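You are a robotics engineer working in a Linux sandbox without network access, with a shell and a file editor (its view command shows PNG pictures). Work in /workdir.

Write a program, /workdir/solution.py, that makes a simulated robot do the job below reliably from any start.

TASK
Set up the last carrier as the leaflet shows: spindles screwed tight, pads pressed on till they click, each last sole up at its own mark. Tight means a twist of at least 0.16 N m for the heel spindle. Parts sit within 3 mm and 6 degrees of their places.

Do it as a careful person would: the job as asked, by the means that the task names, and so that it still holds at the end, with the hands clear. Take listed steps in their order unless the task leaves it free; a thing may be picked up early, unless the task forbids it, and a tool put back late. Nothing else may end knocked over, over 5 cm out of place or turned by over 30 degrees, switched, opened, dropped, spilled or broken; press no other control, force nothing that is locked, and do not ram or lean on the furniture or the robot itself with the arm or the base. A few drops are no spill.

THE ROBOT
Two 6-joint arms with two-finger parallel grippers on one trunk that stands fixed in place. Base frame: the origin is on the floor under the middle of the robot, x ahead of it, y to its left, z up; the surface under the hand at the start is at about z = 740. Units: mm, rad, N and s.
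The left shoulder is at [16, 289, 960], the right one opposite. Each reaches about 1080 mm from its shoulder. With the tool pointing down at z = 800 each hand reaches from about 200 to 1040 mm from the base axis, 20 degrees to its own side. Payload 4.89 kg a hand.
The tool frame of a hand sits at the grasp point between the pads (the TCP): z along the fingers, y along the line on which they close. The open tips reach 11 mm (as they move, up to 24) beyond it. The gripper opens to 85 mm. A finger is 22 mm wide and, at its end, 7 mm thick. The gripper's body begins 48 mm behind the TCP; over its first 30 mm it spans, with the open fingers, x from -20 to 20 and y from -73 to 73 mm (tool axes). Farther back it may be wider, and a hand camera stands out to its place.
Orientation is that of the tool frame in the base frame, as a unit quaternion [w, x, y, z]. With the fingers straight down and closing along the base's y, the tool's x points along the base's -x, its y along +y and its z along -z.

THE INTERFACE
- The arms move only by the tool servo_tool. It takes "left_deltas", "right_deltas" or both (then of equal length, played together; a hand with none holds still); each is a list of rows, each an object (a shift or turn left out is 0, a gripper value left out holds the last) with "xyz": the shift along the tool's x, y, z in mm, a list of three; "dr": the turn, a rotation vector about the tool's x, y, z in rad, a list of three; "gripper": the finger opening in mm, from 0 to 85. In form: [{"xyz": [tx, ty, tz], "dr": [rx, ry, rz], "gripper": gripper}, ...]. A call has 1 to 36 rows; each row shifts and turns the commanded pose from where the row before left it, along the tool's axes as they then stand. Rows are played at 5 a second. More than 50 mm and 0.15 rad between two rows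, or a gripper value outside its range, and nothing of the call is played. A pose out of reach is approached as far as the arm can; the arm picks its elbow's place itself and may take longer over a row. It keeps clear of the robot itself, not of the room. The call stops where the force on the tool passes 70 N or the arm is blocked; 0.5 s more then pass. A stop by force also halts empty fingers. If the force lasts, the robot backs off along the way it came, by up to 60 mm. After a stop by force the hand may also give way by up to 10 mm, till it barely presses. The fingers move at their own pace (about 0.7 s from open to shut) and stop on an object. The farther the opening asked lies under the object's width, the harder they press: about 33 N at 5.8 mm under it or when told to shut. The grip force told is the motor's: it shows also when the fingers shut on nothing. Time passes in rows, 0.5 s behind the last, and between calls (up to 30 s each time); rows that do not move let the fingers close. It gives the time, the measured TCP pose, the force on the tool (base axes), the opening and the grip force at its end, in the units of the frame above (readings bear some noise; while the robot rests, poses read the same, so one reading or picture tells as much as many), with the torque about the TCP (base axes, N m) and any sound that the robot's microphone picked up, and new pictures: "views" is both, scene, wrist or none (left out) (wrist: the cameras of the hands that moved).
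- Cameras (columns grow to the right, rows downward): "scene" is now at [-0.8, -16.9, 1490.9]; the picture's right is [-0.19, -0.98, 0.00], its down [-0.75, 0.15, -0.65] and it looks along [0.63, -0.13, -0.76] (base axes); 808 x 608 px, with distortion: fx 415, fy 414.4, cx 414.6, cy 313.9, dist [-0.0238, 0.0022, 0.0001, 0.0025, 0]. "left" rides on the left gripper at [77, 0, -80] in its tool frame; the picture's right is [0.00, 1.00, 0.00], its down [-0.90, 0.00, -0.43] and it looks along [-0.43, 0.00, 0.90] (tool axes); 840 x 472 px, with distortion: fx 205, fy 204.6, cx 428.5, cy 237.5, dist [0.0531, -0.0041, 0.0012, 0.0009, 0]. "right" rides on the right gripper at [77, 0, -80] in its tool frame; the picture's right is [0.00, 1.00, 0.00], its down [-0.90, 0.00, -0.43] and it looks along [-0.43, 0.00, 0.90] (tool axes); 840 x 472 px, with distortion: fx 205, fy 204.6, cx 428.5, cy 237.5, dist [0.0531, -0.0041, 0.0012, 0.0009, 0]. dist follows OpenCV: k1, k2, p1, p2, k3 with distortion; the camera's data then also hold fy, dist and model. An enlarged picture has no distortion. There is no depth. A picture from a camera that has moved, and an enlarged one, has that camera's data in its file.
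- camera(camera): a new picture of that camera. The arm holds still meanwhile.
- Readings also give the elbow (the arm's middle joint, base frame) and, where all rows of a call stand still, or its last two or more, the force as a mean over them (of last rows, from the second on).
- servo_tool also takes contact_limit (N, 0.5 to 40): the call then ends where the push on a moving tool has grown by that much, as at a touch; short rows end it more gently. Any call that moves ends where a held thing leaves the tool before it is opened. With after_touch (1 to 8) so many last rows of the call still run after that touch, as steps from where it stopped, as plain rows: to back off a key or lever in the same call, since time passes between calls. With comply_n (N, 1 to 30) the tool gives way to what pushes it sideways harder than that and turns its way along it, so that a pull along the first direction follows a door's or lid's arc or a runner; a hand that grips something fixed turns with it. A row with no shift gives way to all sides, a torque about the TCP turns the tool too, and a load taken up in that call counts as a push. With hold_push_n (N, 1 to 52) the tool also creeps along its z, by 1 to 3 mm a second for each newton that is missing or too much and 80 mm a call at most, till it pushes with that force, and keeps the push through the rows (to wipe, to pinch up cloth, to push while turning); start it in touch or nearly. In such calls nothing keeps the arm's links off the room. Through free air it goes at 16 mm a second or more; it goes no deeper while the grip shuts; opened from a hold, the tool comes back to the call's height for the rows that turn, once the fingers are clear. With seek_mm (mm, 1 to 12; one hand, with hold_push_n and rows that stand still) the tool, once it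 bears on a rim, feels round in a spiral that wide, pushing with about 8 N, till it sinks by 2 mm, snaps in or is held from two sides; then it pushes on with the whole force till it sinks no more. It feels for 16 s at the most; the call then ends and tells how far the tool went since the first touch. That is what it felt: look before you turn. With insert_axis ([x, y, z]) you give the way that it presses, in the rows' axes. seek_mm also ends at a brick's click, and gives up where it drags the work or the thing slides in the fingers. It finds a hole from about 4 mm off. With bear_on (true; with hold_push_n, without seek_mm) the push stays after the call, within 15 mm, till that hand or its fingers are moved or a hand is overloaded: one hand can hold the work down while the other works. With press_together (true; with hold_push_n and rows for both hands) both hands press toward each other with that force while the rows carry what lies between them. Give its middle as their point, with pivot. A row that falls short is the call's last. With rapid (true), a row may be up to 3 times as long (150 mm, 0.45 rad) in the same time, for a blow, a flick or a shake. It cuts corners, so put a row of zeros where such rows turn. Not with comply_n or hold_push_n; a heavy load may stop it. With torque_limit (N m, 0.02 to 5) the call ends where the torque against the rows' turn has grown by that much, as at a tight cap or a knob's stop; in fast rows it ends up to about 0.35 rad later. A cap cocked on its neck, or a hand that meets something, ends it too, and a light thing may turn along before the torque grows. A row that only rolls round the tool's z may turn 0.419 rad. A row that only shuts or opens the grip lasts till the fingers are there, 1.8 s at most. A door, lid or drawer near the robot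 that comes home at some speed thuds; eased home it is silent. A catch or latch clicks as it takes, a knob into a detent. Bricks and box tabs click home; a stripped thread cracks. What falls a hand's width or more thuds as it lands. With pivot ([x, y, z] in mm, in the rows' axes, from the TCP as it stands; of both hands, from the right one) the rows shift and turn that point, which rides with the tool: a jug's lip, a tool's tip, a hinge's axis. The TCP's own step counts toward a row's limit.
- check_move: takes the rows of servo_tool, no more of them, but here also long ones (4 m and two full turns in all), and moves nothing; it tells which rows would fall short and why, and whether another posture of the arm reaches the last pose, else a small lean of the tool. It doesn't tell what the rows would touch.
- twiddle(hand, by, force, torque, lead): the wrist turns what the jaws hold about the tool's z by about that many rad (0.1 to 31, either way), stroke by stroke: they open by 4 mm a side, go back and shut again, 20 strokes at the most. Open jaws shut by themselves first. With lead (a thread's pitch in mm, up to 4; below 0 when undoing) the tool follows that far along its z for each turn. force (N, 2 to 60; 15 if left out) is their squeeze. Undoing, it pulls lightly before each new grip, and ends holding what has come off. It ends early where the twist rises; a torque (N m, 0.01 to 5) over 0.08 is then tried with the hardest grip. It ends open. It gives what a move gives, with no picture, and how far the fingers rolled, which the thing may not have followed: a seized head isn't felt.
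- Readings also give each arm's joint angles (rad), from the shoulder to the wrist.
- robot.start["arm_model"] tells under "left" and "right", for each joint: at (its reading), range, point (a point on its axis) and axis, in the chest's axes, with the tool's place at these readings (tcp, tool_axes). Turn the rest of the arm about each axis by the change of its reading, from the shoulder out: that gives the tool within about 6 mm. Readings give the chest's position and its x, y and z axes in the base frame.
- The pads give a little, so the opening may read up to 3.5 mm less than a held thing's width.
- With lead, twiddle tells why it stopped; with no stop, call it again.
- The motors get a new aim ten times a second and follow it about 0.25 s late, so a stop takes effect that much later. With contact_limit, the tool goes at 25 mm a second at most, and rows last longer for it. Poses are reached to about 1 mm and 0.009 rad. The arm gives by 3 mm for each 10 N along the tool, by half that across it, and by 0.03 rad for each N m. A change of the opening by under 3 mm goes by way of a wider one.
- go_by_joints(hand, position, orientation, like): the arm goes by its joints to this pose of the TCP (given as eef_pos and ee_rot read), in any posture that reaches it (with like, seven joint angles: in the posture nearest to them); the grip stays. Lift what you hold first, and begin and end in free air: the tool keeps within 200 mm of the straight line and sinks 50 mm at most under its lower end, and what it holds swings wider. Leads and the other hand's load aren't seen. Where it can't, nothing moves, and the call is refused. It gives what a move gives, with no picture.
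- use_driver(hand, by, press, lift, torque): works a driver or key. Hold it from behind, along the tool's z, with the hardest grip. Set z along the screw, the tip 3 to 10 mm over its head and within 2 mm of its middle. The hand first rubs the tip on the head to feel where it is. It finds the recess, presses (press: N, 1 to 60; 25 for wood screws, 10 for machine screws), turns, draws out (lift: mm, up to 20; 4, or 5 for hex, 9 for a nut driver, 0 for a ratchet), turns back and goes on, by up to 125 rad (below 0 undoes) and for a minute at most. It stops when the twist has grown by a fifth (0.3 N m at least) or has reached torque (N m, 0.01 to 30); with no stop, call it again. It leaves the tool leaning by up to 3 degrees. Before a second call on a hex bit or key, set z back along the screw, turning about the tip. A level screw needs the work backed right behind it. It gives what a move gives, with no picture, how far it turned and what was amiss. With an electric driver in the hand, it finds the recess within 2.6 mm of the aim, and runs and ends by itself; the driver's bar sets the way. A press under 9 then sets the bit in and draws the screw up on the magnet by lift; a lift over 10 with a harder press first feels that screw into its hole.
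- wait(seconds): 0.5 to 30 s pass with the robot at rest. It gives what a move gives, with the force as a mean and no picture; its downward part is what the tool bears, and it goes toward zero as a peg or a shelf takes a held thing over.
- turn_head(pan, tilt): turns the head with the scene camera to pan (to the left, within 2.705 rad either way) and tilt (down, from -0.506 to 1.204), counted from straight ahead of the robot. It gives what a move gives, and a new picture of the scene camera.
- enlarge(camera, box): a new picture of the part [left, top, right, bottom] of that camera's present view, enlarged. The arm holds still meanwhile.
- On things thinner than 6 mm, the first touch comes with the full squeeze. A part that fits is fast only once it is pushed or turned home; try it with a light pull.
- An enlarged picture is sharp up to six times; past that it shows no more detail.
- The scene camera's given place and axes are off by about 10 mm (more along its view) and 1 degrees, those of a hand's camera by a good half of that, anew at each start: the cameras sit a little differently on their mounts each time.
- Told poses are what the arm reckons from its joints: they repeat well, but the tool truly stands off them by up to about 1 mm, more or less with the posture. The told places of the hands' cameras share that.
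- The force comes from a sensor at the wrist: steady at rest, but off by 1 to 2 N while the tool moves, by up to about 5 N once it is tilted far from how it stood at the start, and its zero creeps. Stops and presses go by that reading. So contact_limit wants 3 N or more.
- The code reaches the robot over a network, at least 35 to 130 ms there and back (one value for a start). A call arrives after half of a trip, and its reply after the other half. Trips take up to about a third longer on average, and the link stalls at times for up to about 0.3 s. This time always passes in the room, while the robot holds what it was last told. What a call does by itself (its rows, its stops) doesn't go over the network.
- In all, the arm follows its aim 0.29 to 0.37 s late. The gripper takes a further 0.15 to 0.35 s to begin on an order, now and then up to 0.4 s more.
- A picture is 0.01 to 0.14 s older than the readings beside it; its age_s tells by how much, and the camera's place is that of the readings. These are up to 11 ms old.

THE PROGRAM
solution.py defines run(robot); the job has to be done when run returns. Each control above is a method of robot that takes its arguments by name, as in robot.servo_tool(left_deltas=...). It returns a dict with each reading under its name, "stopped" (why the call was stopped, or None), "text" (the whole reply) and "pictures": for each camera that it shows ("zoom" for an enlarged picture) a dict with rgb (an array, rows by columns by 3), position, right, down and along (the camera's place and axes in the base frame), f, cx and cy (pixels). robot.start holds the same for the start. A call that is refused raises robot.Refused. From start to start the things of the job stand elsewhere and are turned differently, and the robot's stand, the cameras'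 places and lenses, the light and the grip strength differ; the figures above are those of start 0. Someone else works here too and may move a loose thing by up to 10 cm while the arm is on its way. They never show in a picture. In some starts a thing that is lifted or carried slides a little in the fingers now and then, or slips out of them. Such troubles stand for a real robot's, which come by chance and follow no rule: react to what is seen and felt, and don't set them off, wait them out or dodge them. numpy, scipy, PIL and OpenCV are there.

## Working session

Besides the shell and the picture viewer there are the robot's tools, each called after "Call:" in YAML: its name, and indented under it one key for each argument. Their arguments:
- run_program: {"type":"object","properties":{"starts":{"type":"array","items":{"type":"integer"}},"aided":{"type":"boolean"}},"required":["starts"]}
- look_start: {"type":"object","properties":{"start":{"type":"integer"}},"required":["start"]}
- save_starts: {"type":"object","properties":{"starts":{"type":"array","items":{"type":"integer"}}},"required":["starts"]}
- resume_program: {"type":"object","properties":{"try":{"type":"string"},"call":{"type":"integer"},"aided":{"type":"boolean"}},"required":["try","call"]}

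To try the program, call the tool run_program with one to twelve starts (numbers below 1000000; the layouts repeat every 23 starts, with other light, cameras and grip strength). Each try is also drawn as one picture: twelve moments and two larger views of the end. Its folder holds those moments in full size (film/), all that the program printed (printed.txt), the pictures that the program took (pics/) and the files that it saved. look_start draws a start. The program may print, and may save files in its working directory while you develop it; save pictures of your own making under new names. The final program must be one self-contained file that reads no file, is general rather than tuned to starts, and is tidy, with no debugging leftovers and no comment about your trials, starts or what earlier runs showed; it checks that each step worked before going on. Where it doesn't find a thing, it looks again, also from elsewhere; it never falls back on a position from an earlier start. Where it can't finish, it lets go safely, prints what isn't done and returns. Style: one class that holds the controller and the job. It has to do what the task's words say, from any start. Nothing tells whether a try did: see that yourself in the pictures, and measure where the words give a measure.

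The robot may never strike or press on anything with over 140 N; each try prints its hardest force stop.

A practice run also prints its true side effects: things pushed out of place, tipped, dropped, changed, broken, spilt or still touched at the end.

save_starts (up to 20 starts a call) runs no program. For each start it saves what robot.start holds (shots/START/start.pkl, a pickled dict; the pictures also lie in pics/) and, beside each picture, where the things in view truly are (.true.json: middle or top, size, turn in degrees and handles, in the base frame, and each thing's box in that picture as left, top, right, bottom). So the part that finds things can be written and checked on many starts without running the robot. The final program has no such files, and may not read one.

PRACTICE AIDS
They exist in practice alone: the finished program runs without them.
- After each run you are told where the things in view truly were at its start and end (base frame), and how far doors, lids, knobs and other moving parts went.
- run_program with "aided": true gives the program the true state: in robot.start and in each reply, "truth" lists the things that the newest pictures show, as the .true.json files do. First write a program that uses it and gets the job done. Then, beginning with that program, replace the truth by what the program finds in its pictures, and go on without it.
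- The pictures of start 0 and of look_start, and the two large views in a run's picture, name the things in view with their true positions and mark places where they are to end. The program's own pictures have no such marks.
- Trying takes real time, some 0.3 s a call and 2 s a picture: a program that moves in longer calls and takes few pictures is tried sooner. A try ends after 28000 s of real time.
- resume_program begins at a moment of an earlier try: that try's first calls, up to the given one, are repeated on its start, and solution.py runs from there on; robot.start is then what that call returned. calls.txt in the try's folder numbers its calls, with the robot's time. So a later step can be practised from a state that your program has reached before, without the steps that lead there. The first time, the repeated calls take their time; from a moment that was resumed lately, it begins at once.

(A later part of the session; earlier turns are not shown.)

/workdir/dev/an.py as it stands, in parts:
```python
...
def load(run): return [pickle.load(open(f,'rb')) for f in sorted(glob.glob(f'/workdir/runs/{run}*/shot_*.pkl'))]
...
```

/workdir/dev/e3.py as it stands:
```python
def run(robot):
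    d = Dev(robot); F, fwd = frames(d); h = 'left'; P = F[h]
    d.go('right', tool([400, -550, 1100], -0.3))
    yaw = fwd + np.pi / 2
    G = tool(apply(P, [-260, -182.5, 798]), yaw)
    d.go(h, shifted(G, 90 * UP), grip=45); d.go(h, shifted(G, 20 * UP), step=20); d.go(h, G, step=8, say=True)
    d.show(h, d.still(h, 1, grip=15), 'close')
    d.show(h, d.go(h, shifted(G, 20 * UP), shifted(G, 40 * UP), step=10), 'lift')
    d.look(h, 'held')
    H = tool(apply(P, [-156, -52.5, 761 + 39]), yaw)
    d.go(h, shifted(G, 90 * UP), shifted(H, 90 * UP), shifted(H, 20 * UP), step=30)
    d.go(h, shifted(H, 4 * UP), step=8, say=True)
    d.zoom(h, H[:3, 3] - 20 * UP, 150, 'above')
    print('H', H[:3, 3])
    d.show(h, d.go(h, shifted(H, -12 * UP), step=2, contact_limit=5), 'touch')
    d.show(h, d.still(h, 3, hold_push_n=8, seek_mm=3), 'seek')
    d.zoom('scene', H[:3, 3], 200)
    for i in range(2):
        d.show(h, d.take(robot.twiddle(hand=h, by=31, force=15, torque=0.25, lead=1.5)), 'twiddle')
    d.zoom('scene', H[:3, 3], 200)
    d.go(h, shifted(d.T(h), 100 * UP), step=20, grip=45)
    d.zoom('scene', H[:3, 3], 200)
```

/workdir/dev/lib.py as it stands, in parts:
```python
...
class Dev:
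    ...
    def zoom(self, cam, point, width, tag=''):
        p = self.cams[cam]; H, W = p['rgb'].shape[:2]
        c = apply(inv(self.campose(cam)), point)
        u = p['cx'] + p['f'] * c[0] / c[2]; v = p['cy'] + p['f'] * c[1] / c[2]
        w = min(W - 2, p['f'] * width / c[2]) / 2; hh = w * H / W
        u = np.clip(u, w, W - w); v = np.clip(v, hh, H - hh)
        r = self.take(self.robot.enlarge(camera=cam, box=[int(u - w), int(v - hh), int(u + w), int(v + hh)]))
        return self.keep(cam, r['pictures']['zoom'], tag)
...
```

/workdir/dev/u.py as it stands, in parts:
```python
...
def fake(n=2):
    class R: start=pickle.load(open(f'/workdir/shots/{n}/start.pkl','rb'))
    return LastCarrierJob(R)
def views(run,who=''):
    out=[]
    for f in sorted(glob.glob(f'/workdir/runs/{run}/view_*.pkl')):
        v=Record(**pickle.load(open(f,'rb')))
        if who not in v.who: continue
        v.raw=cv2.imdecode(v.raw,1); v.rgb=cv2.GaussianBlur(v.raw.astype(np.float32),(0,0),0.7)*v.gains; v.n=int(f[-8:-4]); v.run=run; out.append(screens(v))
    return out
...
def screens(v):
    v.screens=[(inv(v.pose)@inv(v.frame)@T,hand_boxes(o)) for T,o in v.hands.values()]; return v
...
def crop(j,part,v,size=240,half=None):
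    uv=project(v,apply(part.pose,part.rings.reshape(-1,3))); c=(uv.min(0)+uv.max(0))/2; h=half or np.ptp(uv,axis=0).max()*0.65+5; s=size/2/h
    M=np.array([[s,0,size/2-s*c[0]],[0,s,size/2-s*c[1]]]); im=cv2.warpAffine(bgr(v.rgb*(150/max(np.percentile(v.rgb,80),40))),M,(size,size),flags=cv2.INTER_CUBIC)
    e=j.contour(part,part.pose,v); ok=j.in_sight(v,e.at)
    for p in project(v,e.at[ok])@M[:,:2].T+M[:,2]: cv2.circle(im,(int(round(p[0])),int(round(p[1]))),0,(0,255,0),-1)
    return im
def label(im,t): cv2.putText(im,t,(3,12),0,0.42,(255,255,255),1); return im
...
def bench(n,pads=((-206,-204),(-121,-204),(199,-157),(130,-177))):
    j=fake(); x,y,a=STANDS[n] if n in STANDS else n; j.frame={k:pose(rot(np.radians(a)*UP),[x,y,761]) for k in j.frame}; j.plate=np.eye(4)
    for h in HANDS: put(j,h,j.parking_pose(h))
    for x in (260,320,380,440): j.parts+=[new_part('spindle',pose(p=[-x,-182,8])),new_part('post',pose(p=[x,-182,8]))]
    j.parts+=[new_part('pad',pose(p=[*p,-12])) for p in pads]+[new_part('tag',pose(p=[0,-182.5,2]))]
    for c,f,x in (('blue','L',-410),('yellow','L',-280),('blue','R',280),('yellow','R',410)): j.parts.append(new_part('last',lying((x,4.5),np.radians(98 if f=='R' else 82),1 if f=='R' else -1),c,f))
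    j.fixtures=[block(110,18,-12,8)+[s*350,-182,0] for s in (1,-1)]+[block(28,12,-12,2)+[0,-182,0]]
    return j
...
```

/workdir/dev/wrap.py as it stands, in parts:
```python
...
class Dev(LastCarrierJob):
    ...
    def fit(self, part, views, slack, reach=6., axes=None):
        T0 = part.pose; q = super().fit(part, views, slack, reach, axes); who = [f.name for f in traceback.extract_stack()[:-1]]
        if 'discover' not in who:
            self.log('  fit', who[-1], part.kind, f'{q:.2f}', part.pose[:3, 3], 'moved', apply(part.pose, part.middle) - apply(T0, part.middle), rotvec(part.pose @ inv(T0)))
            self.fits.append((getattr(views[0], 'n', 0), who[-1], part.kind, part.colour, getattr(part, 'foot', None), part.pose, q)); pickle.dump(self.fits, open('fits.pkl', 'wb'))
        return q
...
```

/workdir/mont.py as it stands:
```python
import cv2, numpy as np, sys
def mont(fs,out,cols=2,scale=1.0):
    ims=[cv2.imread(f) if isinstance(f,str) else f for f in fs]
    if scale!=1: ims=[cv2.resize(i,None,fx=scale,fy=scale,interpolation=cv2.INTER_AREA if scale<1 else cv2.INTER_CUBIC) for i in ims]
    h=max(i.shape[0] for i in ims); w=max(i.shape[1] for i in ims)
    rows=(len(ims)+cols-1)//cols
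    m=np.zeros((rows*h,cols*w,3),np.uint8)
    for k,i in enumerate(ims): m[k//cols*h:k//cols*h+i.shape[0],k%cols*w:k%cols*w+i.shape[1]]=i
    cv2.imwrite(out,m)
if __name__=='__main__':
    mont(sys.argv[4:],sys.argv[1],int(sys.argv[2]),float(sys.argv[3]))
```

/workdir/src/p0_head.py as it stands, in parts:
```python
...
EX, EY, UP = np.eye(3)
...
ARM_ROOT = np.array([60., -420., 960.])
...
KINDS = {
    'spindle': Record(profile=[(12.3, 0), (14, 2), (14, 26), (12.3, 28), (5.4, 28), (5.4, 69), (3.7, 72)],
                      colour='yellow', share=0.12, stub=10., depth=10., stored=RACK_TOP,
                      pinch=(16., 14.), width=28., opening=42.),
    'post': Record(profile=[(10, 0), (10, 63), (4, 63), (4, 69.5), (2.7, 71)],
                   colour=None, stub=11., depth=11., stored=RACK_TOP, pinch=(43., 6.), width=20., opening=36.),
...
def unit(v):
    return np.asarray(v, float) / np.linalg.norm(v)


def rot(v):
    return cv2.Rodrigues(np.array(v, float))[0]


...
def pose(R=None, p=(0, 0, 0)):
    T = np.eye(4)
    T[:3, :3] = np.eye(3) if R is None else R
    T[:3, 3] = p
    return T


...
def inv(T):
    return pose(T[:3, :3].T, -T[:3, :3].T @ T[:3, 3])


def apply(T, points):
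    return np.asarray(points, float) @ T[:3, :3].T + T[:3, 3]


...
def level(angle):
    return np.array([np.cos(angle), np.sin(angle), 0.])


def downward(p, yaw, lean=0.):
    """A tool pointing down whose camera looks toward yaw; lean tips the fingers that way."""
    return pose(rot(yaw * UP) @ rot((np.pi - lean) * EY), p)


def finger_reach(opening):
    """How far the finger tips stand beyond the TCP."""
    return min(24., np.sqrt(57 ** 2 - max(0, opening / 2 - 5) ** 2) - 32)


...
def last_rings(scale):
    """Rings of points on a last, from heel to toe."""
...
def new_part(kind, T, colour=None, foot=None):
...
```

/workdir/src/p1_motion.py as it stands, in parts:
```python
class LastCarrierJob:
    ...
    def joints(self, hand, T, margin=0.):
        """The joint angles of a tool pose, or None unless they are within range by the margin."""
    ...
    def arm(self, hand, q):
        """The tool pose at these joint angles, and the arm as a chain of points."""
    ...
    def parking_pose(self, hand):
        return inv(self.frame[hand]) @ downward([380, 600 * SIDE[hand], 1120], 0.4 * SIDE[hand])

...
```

```bash
cd /workdir; ls runs/009_start3/pics | grep png; python3 - <<'E'
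import glob
print(glob.glob('/workdir/runs/009_start3/*')[:30])
E
```

```text
000_left.png
000_right.png
000_scene.png
002_zoom.png
005_zoom.png
007_zoom.png
012_zoom.png
020_zoom.png
022_zoom.png
027_zoom.png
033_zoom.png
035_zoom.png
041_zoom.png
['/workdir/runs/009_start3/film', '/workdir/runs/009_start3/shot_007.pkl', '/workdir/runs/009_start3/shot_010.pkl', '/workdir/runs/009_start3/shot_002.pkl', '/workdir/runs/009_start3/calls.txt', '/workdir/runs/009_start3/solution.py', '/workdir/runs/009_start3/shot_003.pkl', '/workdir/runs/009_start3/shot_006.pkl', '/workdir/runs/009_start3/shot_005.pkl', '/workdir/runs/009_start3/shot_008.pkl', '/workdir/runs/009_start3/cal_left.pkl', '/workdir/runs/009_start3/printed.txt', '/workdir/runs/009_start3/shot_004.pkl', '/workdir/runs/009_start3/shot_009.pkl', '/workdir/runs/009_start3/pics', '/workdir/runs/009_start3/shot_001.pkl', '/workdir/runs/009_start3/film.png']
```

```bash
cd /workdir; p=runs/009_start3/pics; python3 mont.py pics/m1.png 3 0.6 $p/012_zoom.png $p/020_zoom.png $p/022_zoom.png
```

```text
(no output)
```

View /workdir/pics/m1.png

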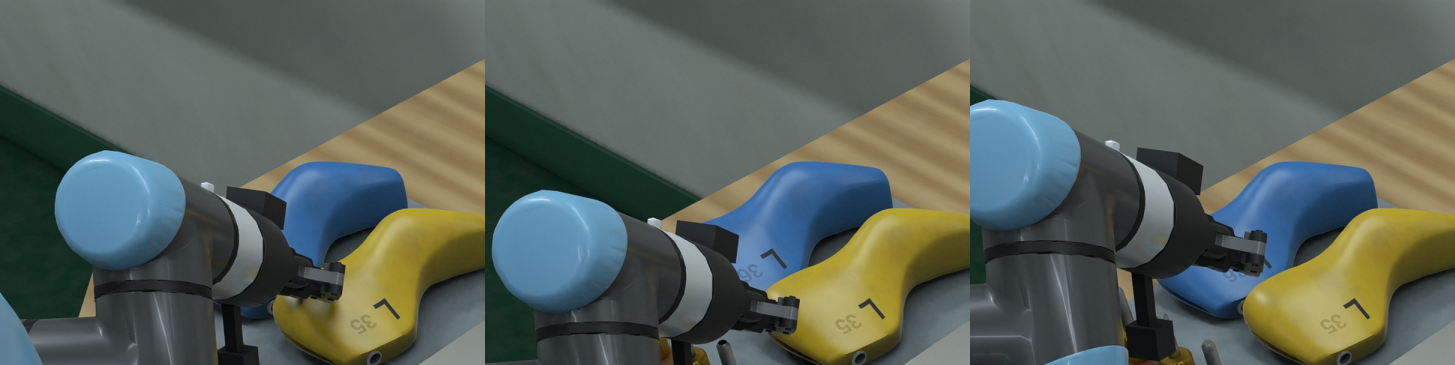

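```bash
cd /workdir/dev; time python3 a11.py
```

```text
yellow [[0.6, -0.23, -0.77], [-0.79, -0.04, -0.61], [0.11, 0.97, -0.21]]
0 0
0.15 74
     [ 36.45   4.   -12.     0.2    0.3    0.21   2.6 ] {'free': 12.0, 'w': 72.0, 'wedge': 36.0, 'a': [3.0, -14.0, 19.0], 'b': [-17.0, 27.0, -42.0], 'mid': 0.0, 'za': -2.0, 'zb': -25.0}
     [ 36.84   4.   -12.     0.3    0.3    0.21   2.7 ] {'free': 14.0, 'w': 70.0, 'wedge': 37.0, 'a': [6.0, -14.0, 15.0], 'b': [-21.0, 27.0, -41.0], 'mid': -2.0, 'za': -1.0, 'zb': -26.0}
0.3 288
     [12.84 16.    0.    0.3   0.3   0.24  2.71] {'free': 22.0, 'w': 63.0, 'wedge': 13.0, 'a': [37.0, -19.0, -2.0], 'b': [-13.0, 28.0, -42.0], 'mid': -4.0, 'za': -1.0, 'zb': -46.0}
     [15.91 10.    6.    0.42  0.3   0.28  2.82] {'free': 15.0, 'w': 69.0, 'wedge': 16.0, 'a': [38.0, -20.0, -3.0], 'b': [-22.0, 27.0, -41.0], 'mid': -4.0, 'za': -2.0, 'zb': -50.0}
0.45 412
     [ 0.04 16.    6.    0.55  0.15  0.3   2.95] {'free': 15.0, 'w': 65.0, 'wedge': 0.0, 'a': [46.0, -5.0, -4.0], 'b': [-21.0, 15.0, -41.0], 'mid': -2.0, 'za': -9.0, 'zb': -50.0}
     [ 0.43 16.    6.    0.55  0.3   0.4   2.98] {'free': 5.0, 'w': 72.0, 'wedge': 0.0, 'a': [48.0, -14.0, -4.0], 'b': [-24.0, 15.0, -41.0], 'mid': -4.0, 'za': -1.0, 'zb': -45.0}
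0.6 443
     [ 0.2  16.    6.    0.42  0.3   0.5   2.88] {'free': 11.0, 'w': 67.0, 'wedge': 0.0, 'a': [48.0, -14.0, -4.0], 'b': [-22.0, 15.0, -41.0], 'mid': -3.0, 'za': -0.0, 'zb': -50.0}
     [ 0.41 16.    6.    0.42  0.15  0.45  2.84] {'free': 22.0, 'w': 58.0, 'wedge': 0.0, 'a': [44.0, -5.0, -3.0], 'b': [-17.0, 9.0, -42.0], 'mid': -2.0, 'za': -9.0, 'zb': -48.0}
0.75 432
     [ 1.14 16.    6.    0.55  0.15  0.49  3.01] {'free': 9.0, 'w': 64.0, 'wedge': 1.0, 'a': [46.0, 3.0, -4.0], 'b': [-22.0, 3.0, -41.0], 'mid': -2.0, 'za': -9.0, 'zb': -49.0}
     [ 1.52 16.    6.    0.42  0.3   0.53  2.93] {'free': 4.0, 'w': 68.0, 'wedge': 2.0, 'a': [52.0, -6.0, -4.0], 'b': [-24.0, 9.0, -41.0], 'mid': -2.0, 'za': -1.0, 'zb': -49.0}
0.9 362
     [ 2.59 16.    6.    0.3   0.3   0.5   2.88] {'free': 7.0, 'w': 62.0, 'wedge': 3.0, 'a': [50.0, -5.0, -4.0], 'b': [-19.0, 3.0, -42.0], 'mid': -2.0, 'za': -1.0, 'zb': -46.0}
     [ 8.56 16.    6.    0.55  0.    0.36  3.  ] {'free': 20.0, 'w': 65.0, 'wedge': 9.0, 'a': [40.0, 11.0, -3.0], 'b': [15.0, -35.0, -47.0], 'mid': -5.0, 'za': -12.0, 'zb': -3.0}
1.05 237
     [37.8   0.    6.    0.42  0.    0.41  2.94] {'free': 7.0, 'w': 74.0, 'wedge': 38.0, 'a': [-3.0, 8.0, 22.0], 'b': [6.0, -33.0, -45.0], 'mid': -1.0, 'za': -28.0, 'zb': -0.0}
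     [ 39.36  -8.   -12.     0.55  -0.15   0.52   2.93] {'free': 7.0, 'w': 75.0, 'wedge': 39.0, 'a': [-6.0, 10.0, 22.0], 'b': [-22.0, -27.0, -41.0], 'mid': -4.0, 'za': -1.0, 'zb': -6.0}
blue [[0.6, -0.23, -0.77], [-0.79, -0.04, -0.61], [0.11, 0.97, -0.21]]
0 0
0.15 0
0.3 0
0.45 0
0.6 0
0.75 0
0.9 0
1.05 0
real	0m2.133s
user	0m2.210s
sys	0m0.055s
```

```bash
cd /workdir; cat > dev/b3.py <<'E'
from u import *
j=fake(); ims=[]
for name,prof in (('old',[(15,3.5),(15,16)]),('dome',[(15,0),(15,12.5),(10,14.7),(4,15.8)]),('dome2',[(15,0),(15,11),(10,14),(4,15.7)]),('dome3',[(15,0),(15,10),(10,13.5),(4,15.7)])):
    KINDS['pad'].profile=prof; print(name)
    for run,n in (('013_start0',271),('013_start3',220),('013_start7',220),('013_start0',278),('013_start3',227),('013_start7',227)):
        v=[v for v in views(run,'l' if 0 else '') if v.n==n][0] if 0 else None
        v=Record(**pickle.load(open(f'runs/{run}/view_{n:04d}.pkl','rb'))); v.raw=cv2.imdecode(v.raw,1); v.rgb=cv2.GaussianBlur(v.raw.astype(np.float32),(0,0),0.7)*v.gains; screens(v)
        T=inv(v.frame)@v.hands[v.camera][0]
        c=min([apply(inv(v.frame),t['centre']) for t in v.truth if 'pad' in t['name']],key=lambda p:np.linalg.norm(p-T[:3,3]))
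        p=new_part('pad',pose(p=c-8*UP))
        if 'pick' in v.who: q=j.fit(p,[v],[5,5,0.05,.001,.001,.001],4)
        else: q=j.fit(p,[v],[3,3,3,.001,.001,.001],4)
        print('  ',run,n,'q %.2f'%q,'err tool',(p.pose[:3,3]+8*UP-c)@T[:3,:3])
        if name in('dome','dome2'): ims.append(label(crop(j,p,v,230),f'{name} {q:.2f}'))
cv2.imwrite('pics/b2.png',np.vstack([np.hstack(ims[i:i+6]) for i in range(0,12,6)]))
E
python3 dev/b3.py
```

```text
old
   013_start0 271 q 0.92 err tool [ 2.13 -0.03 -0.26]
   013_start3 220 q 0.94 err tool [ 2.38 -1.03  0.01]
   013_start7 220 q 0.96 err tool [ 1.61 -0.06 -0.19]
   013_start0 278 q 0.95 err tool [-0.67 -0.99  6.  ]
   013_start3 227 q 0.86 err tool [-0.57 -1.06  4.58]
   013_start7 227 q 0.93 err tool [ 0.09 -0.02  4.06]
dome
   013_start0 271 q 0.95 err tool [ 0.97 -0.03 -0.12]
   013_start3 220 q 0.95 err tool [ 1.21 -1.06  0.  ]
   013_start7 220 q 1.00 err tool [ 0.35  0.02 -0.04]
   013_start0 278 q 0.95 err tool [-1.32 -1.    2.84]
   013_start3 227 q 0.87 err tool [-0.92 -1.06  1.49]
   013_start7 227 q 0.94 err tool [-0.55  0.01  0.93]
dome2
   013_start0 271 q 0.98 err tool [ 0.6  -0.03 -0.07]
   013_start3 220 q 1.00 err tool [ 0.86 -1.08 -0.  ]
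   013_start7 220 q 1.00 err tool [-0.04  0.03  0.  ]
   013_start0 278 q 0.98 err tool [ 0.14 -1.05 -0.22]
   013_start3 227 q 0.92 err tool [ 0.83 -0.99 -1.45]
   013_start7 227 q 1.00 err tool [ 0.86 -0.1  -2.09]
dome3
   013_start0 271 q 1.00 err tool [ 0.17 -0.04 -0.02]
   013_start3 220 q 1.00 err tool [ 0.51 -1.1  -0.  ]
   013_start7 220 q 0.96 err tool [-0.4   0.04  0.05]
   013_start0 278 q 0.96 err tool [ 1.02 -1.07 -2.11]
   013_start3 227 q 0.94 err tool [ 1.73 -1.03 -3.11]
   013_start7 227 q 1.00 err tool [ 1.65 -0.2  -3.9 ]
```

View /workdir/pics/b2.png

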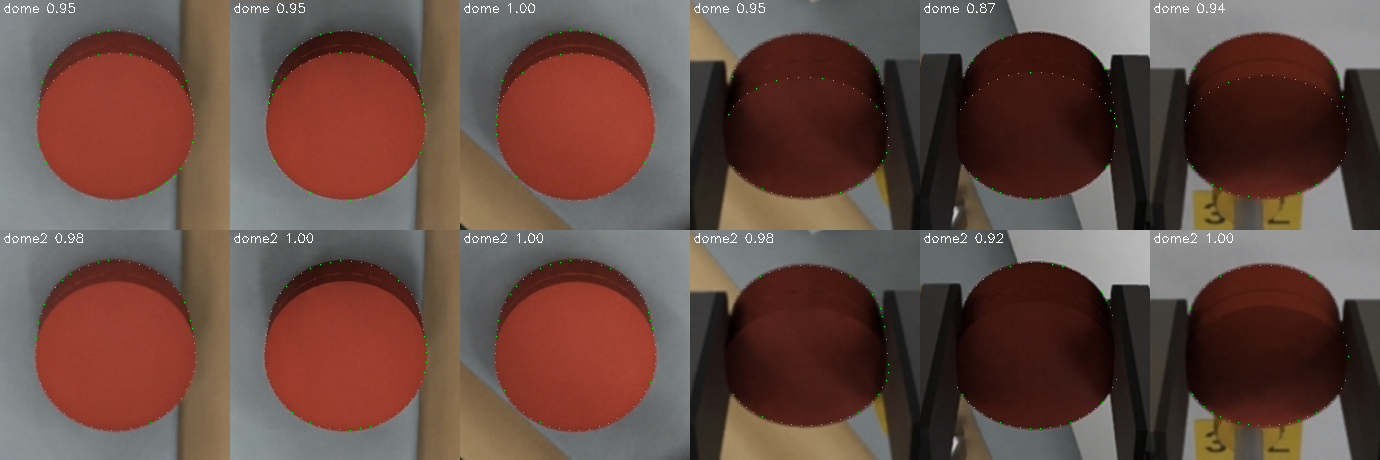

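```bash
cd /workdir; grep -n seek dev/e3.py | cut -c1-260; grep -rh -i "seek\|spiral\|felt" runs/00*/printed.txt | cut -c1-500 | head
```

```text
16:    d.show(h, d.still(h, 3, hold_push_n=8, seek_mm=3), 'seek')
-- seek | clock: 35.5 | left_eef_pos: [760.2, 79.9, 800.3] | left_ee_rot: [0.0, -0.407, 0.914, 0.003] | left_contact_force: [5.4, -3.8, 10.3] | left_mean force: [-0.34, -0.04, 5.69] | left_moment: [-0.05, -0.04, 0.01] | left_opening: 28.1 | left_gripper_force: 32.8 | the left tool went since the first touch: [-2.8, 1.0, -0.6]
```

```bash
cd /workdir; cat > dev/b4.py <<'E'
from u import *
j=bench(7)
def chain(h,T): q=j.joints(h,T,-1); return q,j.arm(h,q)[1]
ql,L=chain('left',j.parking_pose('left')); print(ql); 
for z in (121.66,118,60,40):
    q,R=chain('right',downward([3.6,-185,z],np.pi,0.26)); d=np.linalg.norm(L[:,None]-R,axis=2); i=np.unravel_index(d.argmin(),d.shape); print(z,q,d.min(),L[i[0]],R[i[1]],i[0]%6,i[1]%6)
print(L[:6],R[:6])
for a in (0,0.5,1,1.5,2,2.5):
    T=inv(j.frame['left'])@downward(ARM_ROOT*[1,-1,1]+370*level(a)+160*UP,a-0.1); ql,L=chain('left',T); out=[]
    for p,yaw,lean in (([0,-182,36],np.pi,0.26),([0,-182,36],np.pi,0.55),([0,-182,36],np.pi,0.85),([0,-100,50],np.pi,0.26),([0,-100,50],np.pi,0.55)):
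        q,R=chain('right',downward(p,yaw,lean)); out.append(np.linalg.norm(L[:,None]-R,axis=2).min())
    print(a,T[:3,3],np.round(out))
for lean in (0,0.12,0.25,0.4):
  for yaw in (0,np.pi,-np.pi/2): print(lean,yaw,j.joints('left',downward([0,-182,36],yaw,lean),-1),j.joints('left',downward([0,-182,36],yaw,-lean),-1))
E
python3 dev/b4.py; grep -rh "would meet" runs/*/printed.txt runs/*/log.txt | sed -E 's/.*(would meet[^;)]*).*/\1/' | sort | uniq -c
```

```text
[-0.89 -0.36  1.92  1.56  1.57 -0.49]
121.66 [ 1.14  1.12  0.59  1.94  1.46 -0.42] 129.727507271526 [ 187.99 -349.35  312.6 ] [ 154.11 -225.64  332.04] 0 4
118 [ 1.14  1.12  0.59  1.95  1.46 -0.42] 129.22975349225462 [ 187.99 -349.35  312.6 ] [ 154.11 -225.64  328.38] 0 4
60 [ 1.14  1.16  0.65  2.06  1.46 -0.42] 112.43472449181068 [ 171.37 -335.78  255.8 ] [ 154.11 -225.64  270.38] 0 4
40 [ 1.14  1.18  0.67  2.09  1.46 -0.42] 109.3916581811138 [ 154.76 -322.21  199.  ] [ 154.11 -225.64  250.38] 0 4
[[ 154.76 -322.21  199.  ]
 [ 271.06 -417.18  596.59]
 [ 186.3  -520.97  596.59]
 [-117.3  -273.04  601.  ]
 [ -32.55 -169.25  601.  ]
 [-110.   -106.    601.  ]] [[ 853.98 -547.73  199.  ]
 [ 496.28 -383.11  358.94]
 [ 552.3  -261.38  358.94]
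 [ 210.13 -103.91  250.38]
 [ 154.11 -225.64  250.38]
 [  65.81 -185.    273.87]]
0 [ 70. -56. 359.] [168. 156. 182. 190. 224.]
0.5 [-107.39 -101.29  359.  ] [112. 113. 141. 186. 183.]
1 [-241.34 -226.09  359.  ] [ 84. 113. 127. 154. 180.]
1.5 [-299.07 -399.83  359.  ] [105. 130. 155. 165. 201.]
2 [-266.44 -579.97  359.  ] [141. 184. 207. 208. 243.]
2.5 [-151.43 -722.42  359.  ] [205. 247. 268. 266. 307.]
0 0 [-0.84 -0.2   2.81  2.61  1.57 -2.41] [-0.84 -0.2   2.81  2.61  1.57 -2.41]
0 3.141592653589793 [-0.84 -0.2   2.81  2.61  1.57  0.74] [-0.84 -0.2   2.81  2.61  1.57  0.74]
0 -1.5707963267948966 [-0.84 -0.2   2.81  2.61  1.57  2.31] [-0.84 -0.2   2.81  2.61  1.57  2.31]
0.12 0 [-0.92 -0.2   2.77  2.47  1.5  -2.49] [-0.74 -0.16  2.84  2.76  1.66 -2.31]
0.12 3.141592653589793 [-0.74 -0.16  2.84  2.76  1.66  0.83] [-0.92 -0.2   2.77  2.47  1.5   0.65]
0.12 -1.5707963267948966 [-0.75 -0.13  2.73  2.51  1.65  2.4 ] [-0.95 -0.27  2.89  2.69  1.47  2.2 ]
0.25 0 [-1.   -0.17  2.73  2.34  1.44 -2.58] [-0.62 -0.08  2.86  2.93  1.77 -2.21]
0.25 3.141592653589793 [-0.62 -0.08  2.86  2.93  1.77  0.93] [-1.   -0.17  2.73  2.34  1.44  0.56]
0.25 -1.5707963267948966 [-0.67 -0.05  2.64  2.39  1.73  2.49] [-1.11 -0.39  2.98  2.7   1.35  2.04]
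0.4 0 [-1.07 -0.11  2.67  2.21  1.38 -2.67] [-0.48  0.06  2.87  3.12  1.92 -2.08]
0.4 3.141592653589793 [-0.48  0.06  2.87  3.12  1.92  1.06] [-1.07 -0.11  2.67  2.21  1.38  0.47]
0.4 -1.5707963267948966 [-0.6   0.04  2.54  2.25  1.79  2.58] [-1.38 -0.89  3.04  2.23  1.18  1.77]
      1 would meet left joints allow a turn about the tool's z of: [2.443, 0.0]
     15 would meet the robot's body
```

```bash
cd /workdir; cat > dev/b5.py <<'E'
from u import *
from scipy.ndimage import zoom
COM=np.array([-15.2,1.4,-12.9])
def surf(size):
    N=last_rings(size); N=np.concatenate([N,N[:,:1]],1); N=zoom(N,(2.5,3,1),order=1)[:,:-1]
    nr=np.cross(np.gradient(N,axis=0),np.roll(N,-1,1)-np.roll(N,1,1)); nr/=np.linalg.norm(nr,axis=-1,keepdims=True)+1e-9; X=N.reshape(-1,3); nr=nr.reshape(-1,3)
    return X,nr*np.sign(nr[X[:,2].argmax(),2])
def grip(up,x0,z0,dep,lam,beta,gam):
    R=rot(up*lam*UP)@np.array([EX,up*UP,-up*EY]).T@rot(up*gam*EX)@rot(-up*beta*UP)
    return pose(R,np.array([x0,0,z0])+dep*R[:,2])
def contact(G,X,nr):
    Y=apply(inv(G),X); n=nr@G[:3,:3]; e=finger_reach(85); m=(np.abs(Y[:,0])<13)&(Y[:,2]<e+2)&(Y[:,2]>e-75); free=(42.5-Y[m,1].max(),42.5+Y[m,1].min()); w=65
    for i in range(2):
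        e=finger_reach(w); m=np.flatnonzero((np.abs(Y[:,0])<11)&(Y[:,2]<e)&(Y[:,2]>e-40)); a=m[Y[m,1].argmax()]; b=m[Y[m,1].argmin()]; w=Y[a,1]-Y[b,1]
    u=unit(Y[a]-Y[b]); c=apply(inv(G),COM); palm=Y[(np.abs(Y[:,0])<20)][:,2].min()+48
    return 'free %.0f %.0f w %.0f cone %.0f %.0f lever %.0f palm %.0f'%(*free,w,np.degrees(np.arccos(n[a]@u)),np.degrees(np.arccos(-n[b]@u)),np.linalg.norm(np.cross(c-Y[b],u)),palm),X[a].round(),X[b].round()
if __name__=='__main__':
  X,nr=surf(np.ones(3))
  for up in (-1,):
    print('tested'); 
    for x0,z0,b in ((0,-14,24),(3,-15,24),(10,-19,20),(25,-23,12),(-4,-13,24),(-8,-11,20),(3,-15,15),(0,-14,30)): print(x0,b,*contact(grip(up,x0,z0,-2,0,np.radians(b),0),X,nr))
    for x0,z0,dep,beta in ((12,-19,0,0.35),(18,-21,0,0.3),(18,-21,4,0.42),(24,-23,0,0.22)):
        for lam,gam in itertools.product((-0.6,-0.3,0,0.3,0.6,0.8),(0,0.2)): print(x0,dep,beta,lam,gam,*contact(grip(up,x0,z0,dep,lam,beta,gam),X,nr))
E
python3 dev/b5.py
```

```text
tested
0 24 free 7 11 w 66 cone 35 36 lever 9 palm 13 [-24. -24. -41.] [ 3. 12. 19.]
3 24 free 8 12 w 63 cone 27 26 lever 16 palm 12 [-21. -22. -41.] [ 6. -4. 15.]
10 20 free 13 13 w 58 cone 33 31 lever 16 palm 10 [-10. -21. -43.] [10. 14. 12.]
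25 12 free 17 17 w 51 cone 33 31 lever 32 palm 9 [ 10. -18. -46.] [21. 15.  4.]
-4 24 free 6 8 w 69 cone 36 27 lever 6 palm 14 [-28. -20. -41.] [ 1. 13. 21.]
-8 20 free 6 4 w 73 cone 30 29 lever 6 palm 15 [-29. -16. -41.] [-4. 13. 27.]
3 15 free 12 8 w 64 cone 13 30 lever 10 palm 12 [-15.   4. -42.] [ 3. 13. 19.]
0 30 free 4 13 w 66 cone 41 22 lever 6 palm 13 [-28. -20. -41.] [ 6. 13. 15.]
12 0 0.35 -0.6 0 free 10 9 w 66 cone 36 40 lever 21 palm -8 [  6. -27. -45.] [ 4. 14. 17.]
12 0 0.35 -0.6 0.2 free 5 5 w 73 cone 37 41 lever 25 palm -3 [ 15. -34. -47.] [ 4. 15. 16.]
12 0 0.35 -0.3 0 free 12 12 w 61 cone 34 41 lever 20 palm 1 [ -1. -25. -44.] [ 8. 13. 14.]
12 0 0.35 -0.3 0.2 free 8 10 w 67 cone 31 25 lever 20 palm 6 [ -1. -30. -44.] [ 8. 15. 12.]
12 0 0.35 0 0 free 13 14 w 57 cone 20 26 lever 18 palm 8 [ -8. -11. -43.] [12.  6. 10.]
12 0 0.35 0 0.2 free 8 13 w 63 cone 35 37 lever 19 palm 13 [-10. -25. -43.] [12. 10. 10.]
12 0 0.35 0.3 0 free 12 13 w 59 cone 26 29 lever 20 palm 9 [ -3.  22. -44.] [10. -6. 12.]
12 0 0.35 0.3 0.2 free 7 15 w 60 cone 23 23 lever 18 palm 11 [-15. -19. -42.] [10. -4. 12.]
12 0 0.35 0.6 0 free 11 12 w 61 cone 30 32 lever 22 palm -5 [  4.  25. -45.] [ 8. -7. 13.]
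12 0 0.35 0.6 0.2 free 4 13 w 61 cone 22 25 lever 13 palm -3 [-19.  -8. -42.] [ 8. -6. 13.]
12 0 0.35 0.8 0 free 11 10 w 64 cone 34 40 lever 22 palm -21 [ 10.  27. -46.] [ 4. -8. 14.]
12 0 0.35 0.8 0.2 free -2 11 w 62 cone 21 35 lever 9 palm -22 [-21.  -2. -41.] [ 4. -7. 15.]
18 0 0.3 -0.6 0 free 11 12 w 63 cone 36 52 lever 26 palm -7 [ 13. -26. -47.] [ 8. 13. 14.]
18 0 0.3 -0.6 0.2 free 6 6 w 71 cone 38 45 lever 28 palm -3 [ 19. -35. -48.] [ 8. 15. 13.]
18 0 0.3 -0.3 0 free 13 13 w 58 cone 36 29 lever 25 palm 1 [  6. -25. -45.] [12. 15. 10.]
18 0 0.3 -0.3 0.2 free 8 11 w 64 cone 41 28 lever 26 palm 6 [ 10. -30. -46.] [12. 16.  9.]
18 0 0.3 0 0 free 15 16 w 53 cone 10 20 lever 24 palm 7 [  1.   2. -44.] [15. -7.  7.]
18 0 0.3 0 0.2 free 10 14 w 60 cone 38 33 lever 25 palm 12 [ -1. -25. -44.] [17. 14.  6.]
18 0 0.3 0.3 0 free 14 15 w 55 cone 30 23 lever 26 palm 9 [  6.  23. -45.] [13. -7.  8.]
18 0 0.3 0.3 0.2 free 10 16 w 57 cone 49 51 lever 31 palm 10 [ -6. -18. -43.] [42. 17. -3.]
18 0 0.3 0.6 0 free 13 12 w 59 cone 30 38 lever 27 palm -4 [ 12.  24. -46.] [12. -6. 10.]
18 0 0.3 0.6 0.2 free 8 15 w 57 cone 15 23 lever 18 palm -3 [-10.  -7. -43.] [12. -6. 10.]
18 0 0.3 0.8 0 free 12 10 w 61 cone 35 41 lever 26 palm -18 [ 17.  25. -47.] [ 6. -9. 12.]
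18 0 0.3 0.8 0.2 free 4 13 w 58 cone 15 23 lever 15 palm -19 [-12.  -2. -42.] [10. -6. 12.]
18 4 0.42 -0.6 0 free 9 12 w 61 cone 37 30 lever 24 palm -11 [  8. -25. -46.] [10. 16. 11.]
18 4 0.42 -0.6 0.2 free 5 10 w 69 cone 37 34 lever 27 palm -7 [ 12. -33. -46.] [12. 15. 10.]
18 4 0.42 -0.3 0 free 11 15 w 57 cone 32 31 lever 24 palm -2 [  1. -19. -44.] [15. 14.  7.]
18 4 0.42 -0.3 0.2 free 7 13 w 63 cone 38 20 lever 25 palm 2 [  1. -26. -44.] [15. 15.  7.]
18 4 0.42 0 0 free 13 17 w 54 cone 44 40 lever 31 palm 3 [ -3. -14. -44.] [37. 18. -2.]
18 4 0.42 0 0.2 free 7 14 w 61 cone 49 46 lever 31 palm 8 [ -4. -20. -43.] [38. 19. -3.]
18 4 0.42 0.3 0 free 12 17 w 56 cone 41 41 lever 36 palm 4 [  3.  25. -45.] [37. -8. -2.]
18 4 0.42 0.3 0.2 free 7 14 w 61 cone 52 55 lever 28 palm 6 [-10. -13. -43.] [46. 18. -4.]
18 4 0.42 0.6 0 free 10 16 w 59 cone 36 35 lever 30 palm -9 [ 12.  32. -46.] [15. -7.  7.]
18 4 0.42 0.6 0.2 free 4 14 w 60 cone 52 57 lever 27 palm -9 [-12.  -2. -42.] [50. 11. -4.]
18 4 0.42 0.8 0 free 10 14 w 61 cone 35 40 lever 30 palm -27 [ 15.  30. -47.] [13. -6.  9.]
18 4 0.42 0.8 0.2 free -2 14 w 61 cone 52 57 lever 26 palm -29 [-13.   2. -42.] [50.  2. -4.]
24 0 0.22 -0.6 0 free 14 13 w 60 cone 36 53 lever 31 palm -6 [ 22. -25. -48.] [12. 14. 10.]
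24 0 0.22 -0.6 0.2 free 8 6 w 68 cone 41 42 lever 30 palm -3 [ 24. -31. -48.] [10. 16. 11.]
24 0 0.22 -0.3 0 free 15 14 w 55 cone 34 41 lever 30 palm 2 [ 13. -21. -47.] [15. 14.  7.]
24 0 0.22 -0.3 0.2 free 9 10 w 63 cone 41 33 lever 31 palm 6 [ 17. -30. -47.] [15. 15.  7.]
24 0 0.22 0 0 free 17 17 w 51 cone 33 29 lever 31 palm 7 [  8. -18. -46.] [21. 15.  4.]
24 0 0.22 0 0.2 free 11 14 w 58 cone 38 34 lever 31 palm 11 [  8. -25. -46.] [21. 15.  4.]
24 0 0.22 0.3 0 free 16 14 w 54 cone 30 33 lever 32 palm 8 [ 15.  23. -47.] [17. -7.  6.]
24 0 0.22 0.3 0.2 free 12 16 w 55 cone 46 51 lever 39 palm 9 [  4. -20. -45.] [46. 18. -4.]
24 0 0.22 0.6 0 free 15 13 w 56 cone 31 40 lever 32 palm -3 [ 21.  23. -48.] [15. -7.  7.]
24 0 0.22 0.6 0.2 free 12 15 w 54 cone 46 53 lever 33 palm -2 [ -3.  -9. -44.] [50. 11. -4.]
24 0 0.22 0.8 0 free 15 10 w 59 cone 31 42 lever 31 palm -16 [ 24.  24. -48.] [12. -7.  9.]
24 0 0.22 0.8 0.2 free 10 13 w 56 cone 8 26 lever 20 palm -16 [ -4.  -5. -43.] [12. -6. 10.]
```

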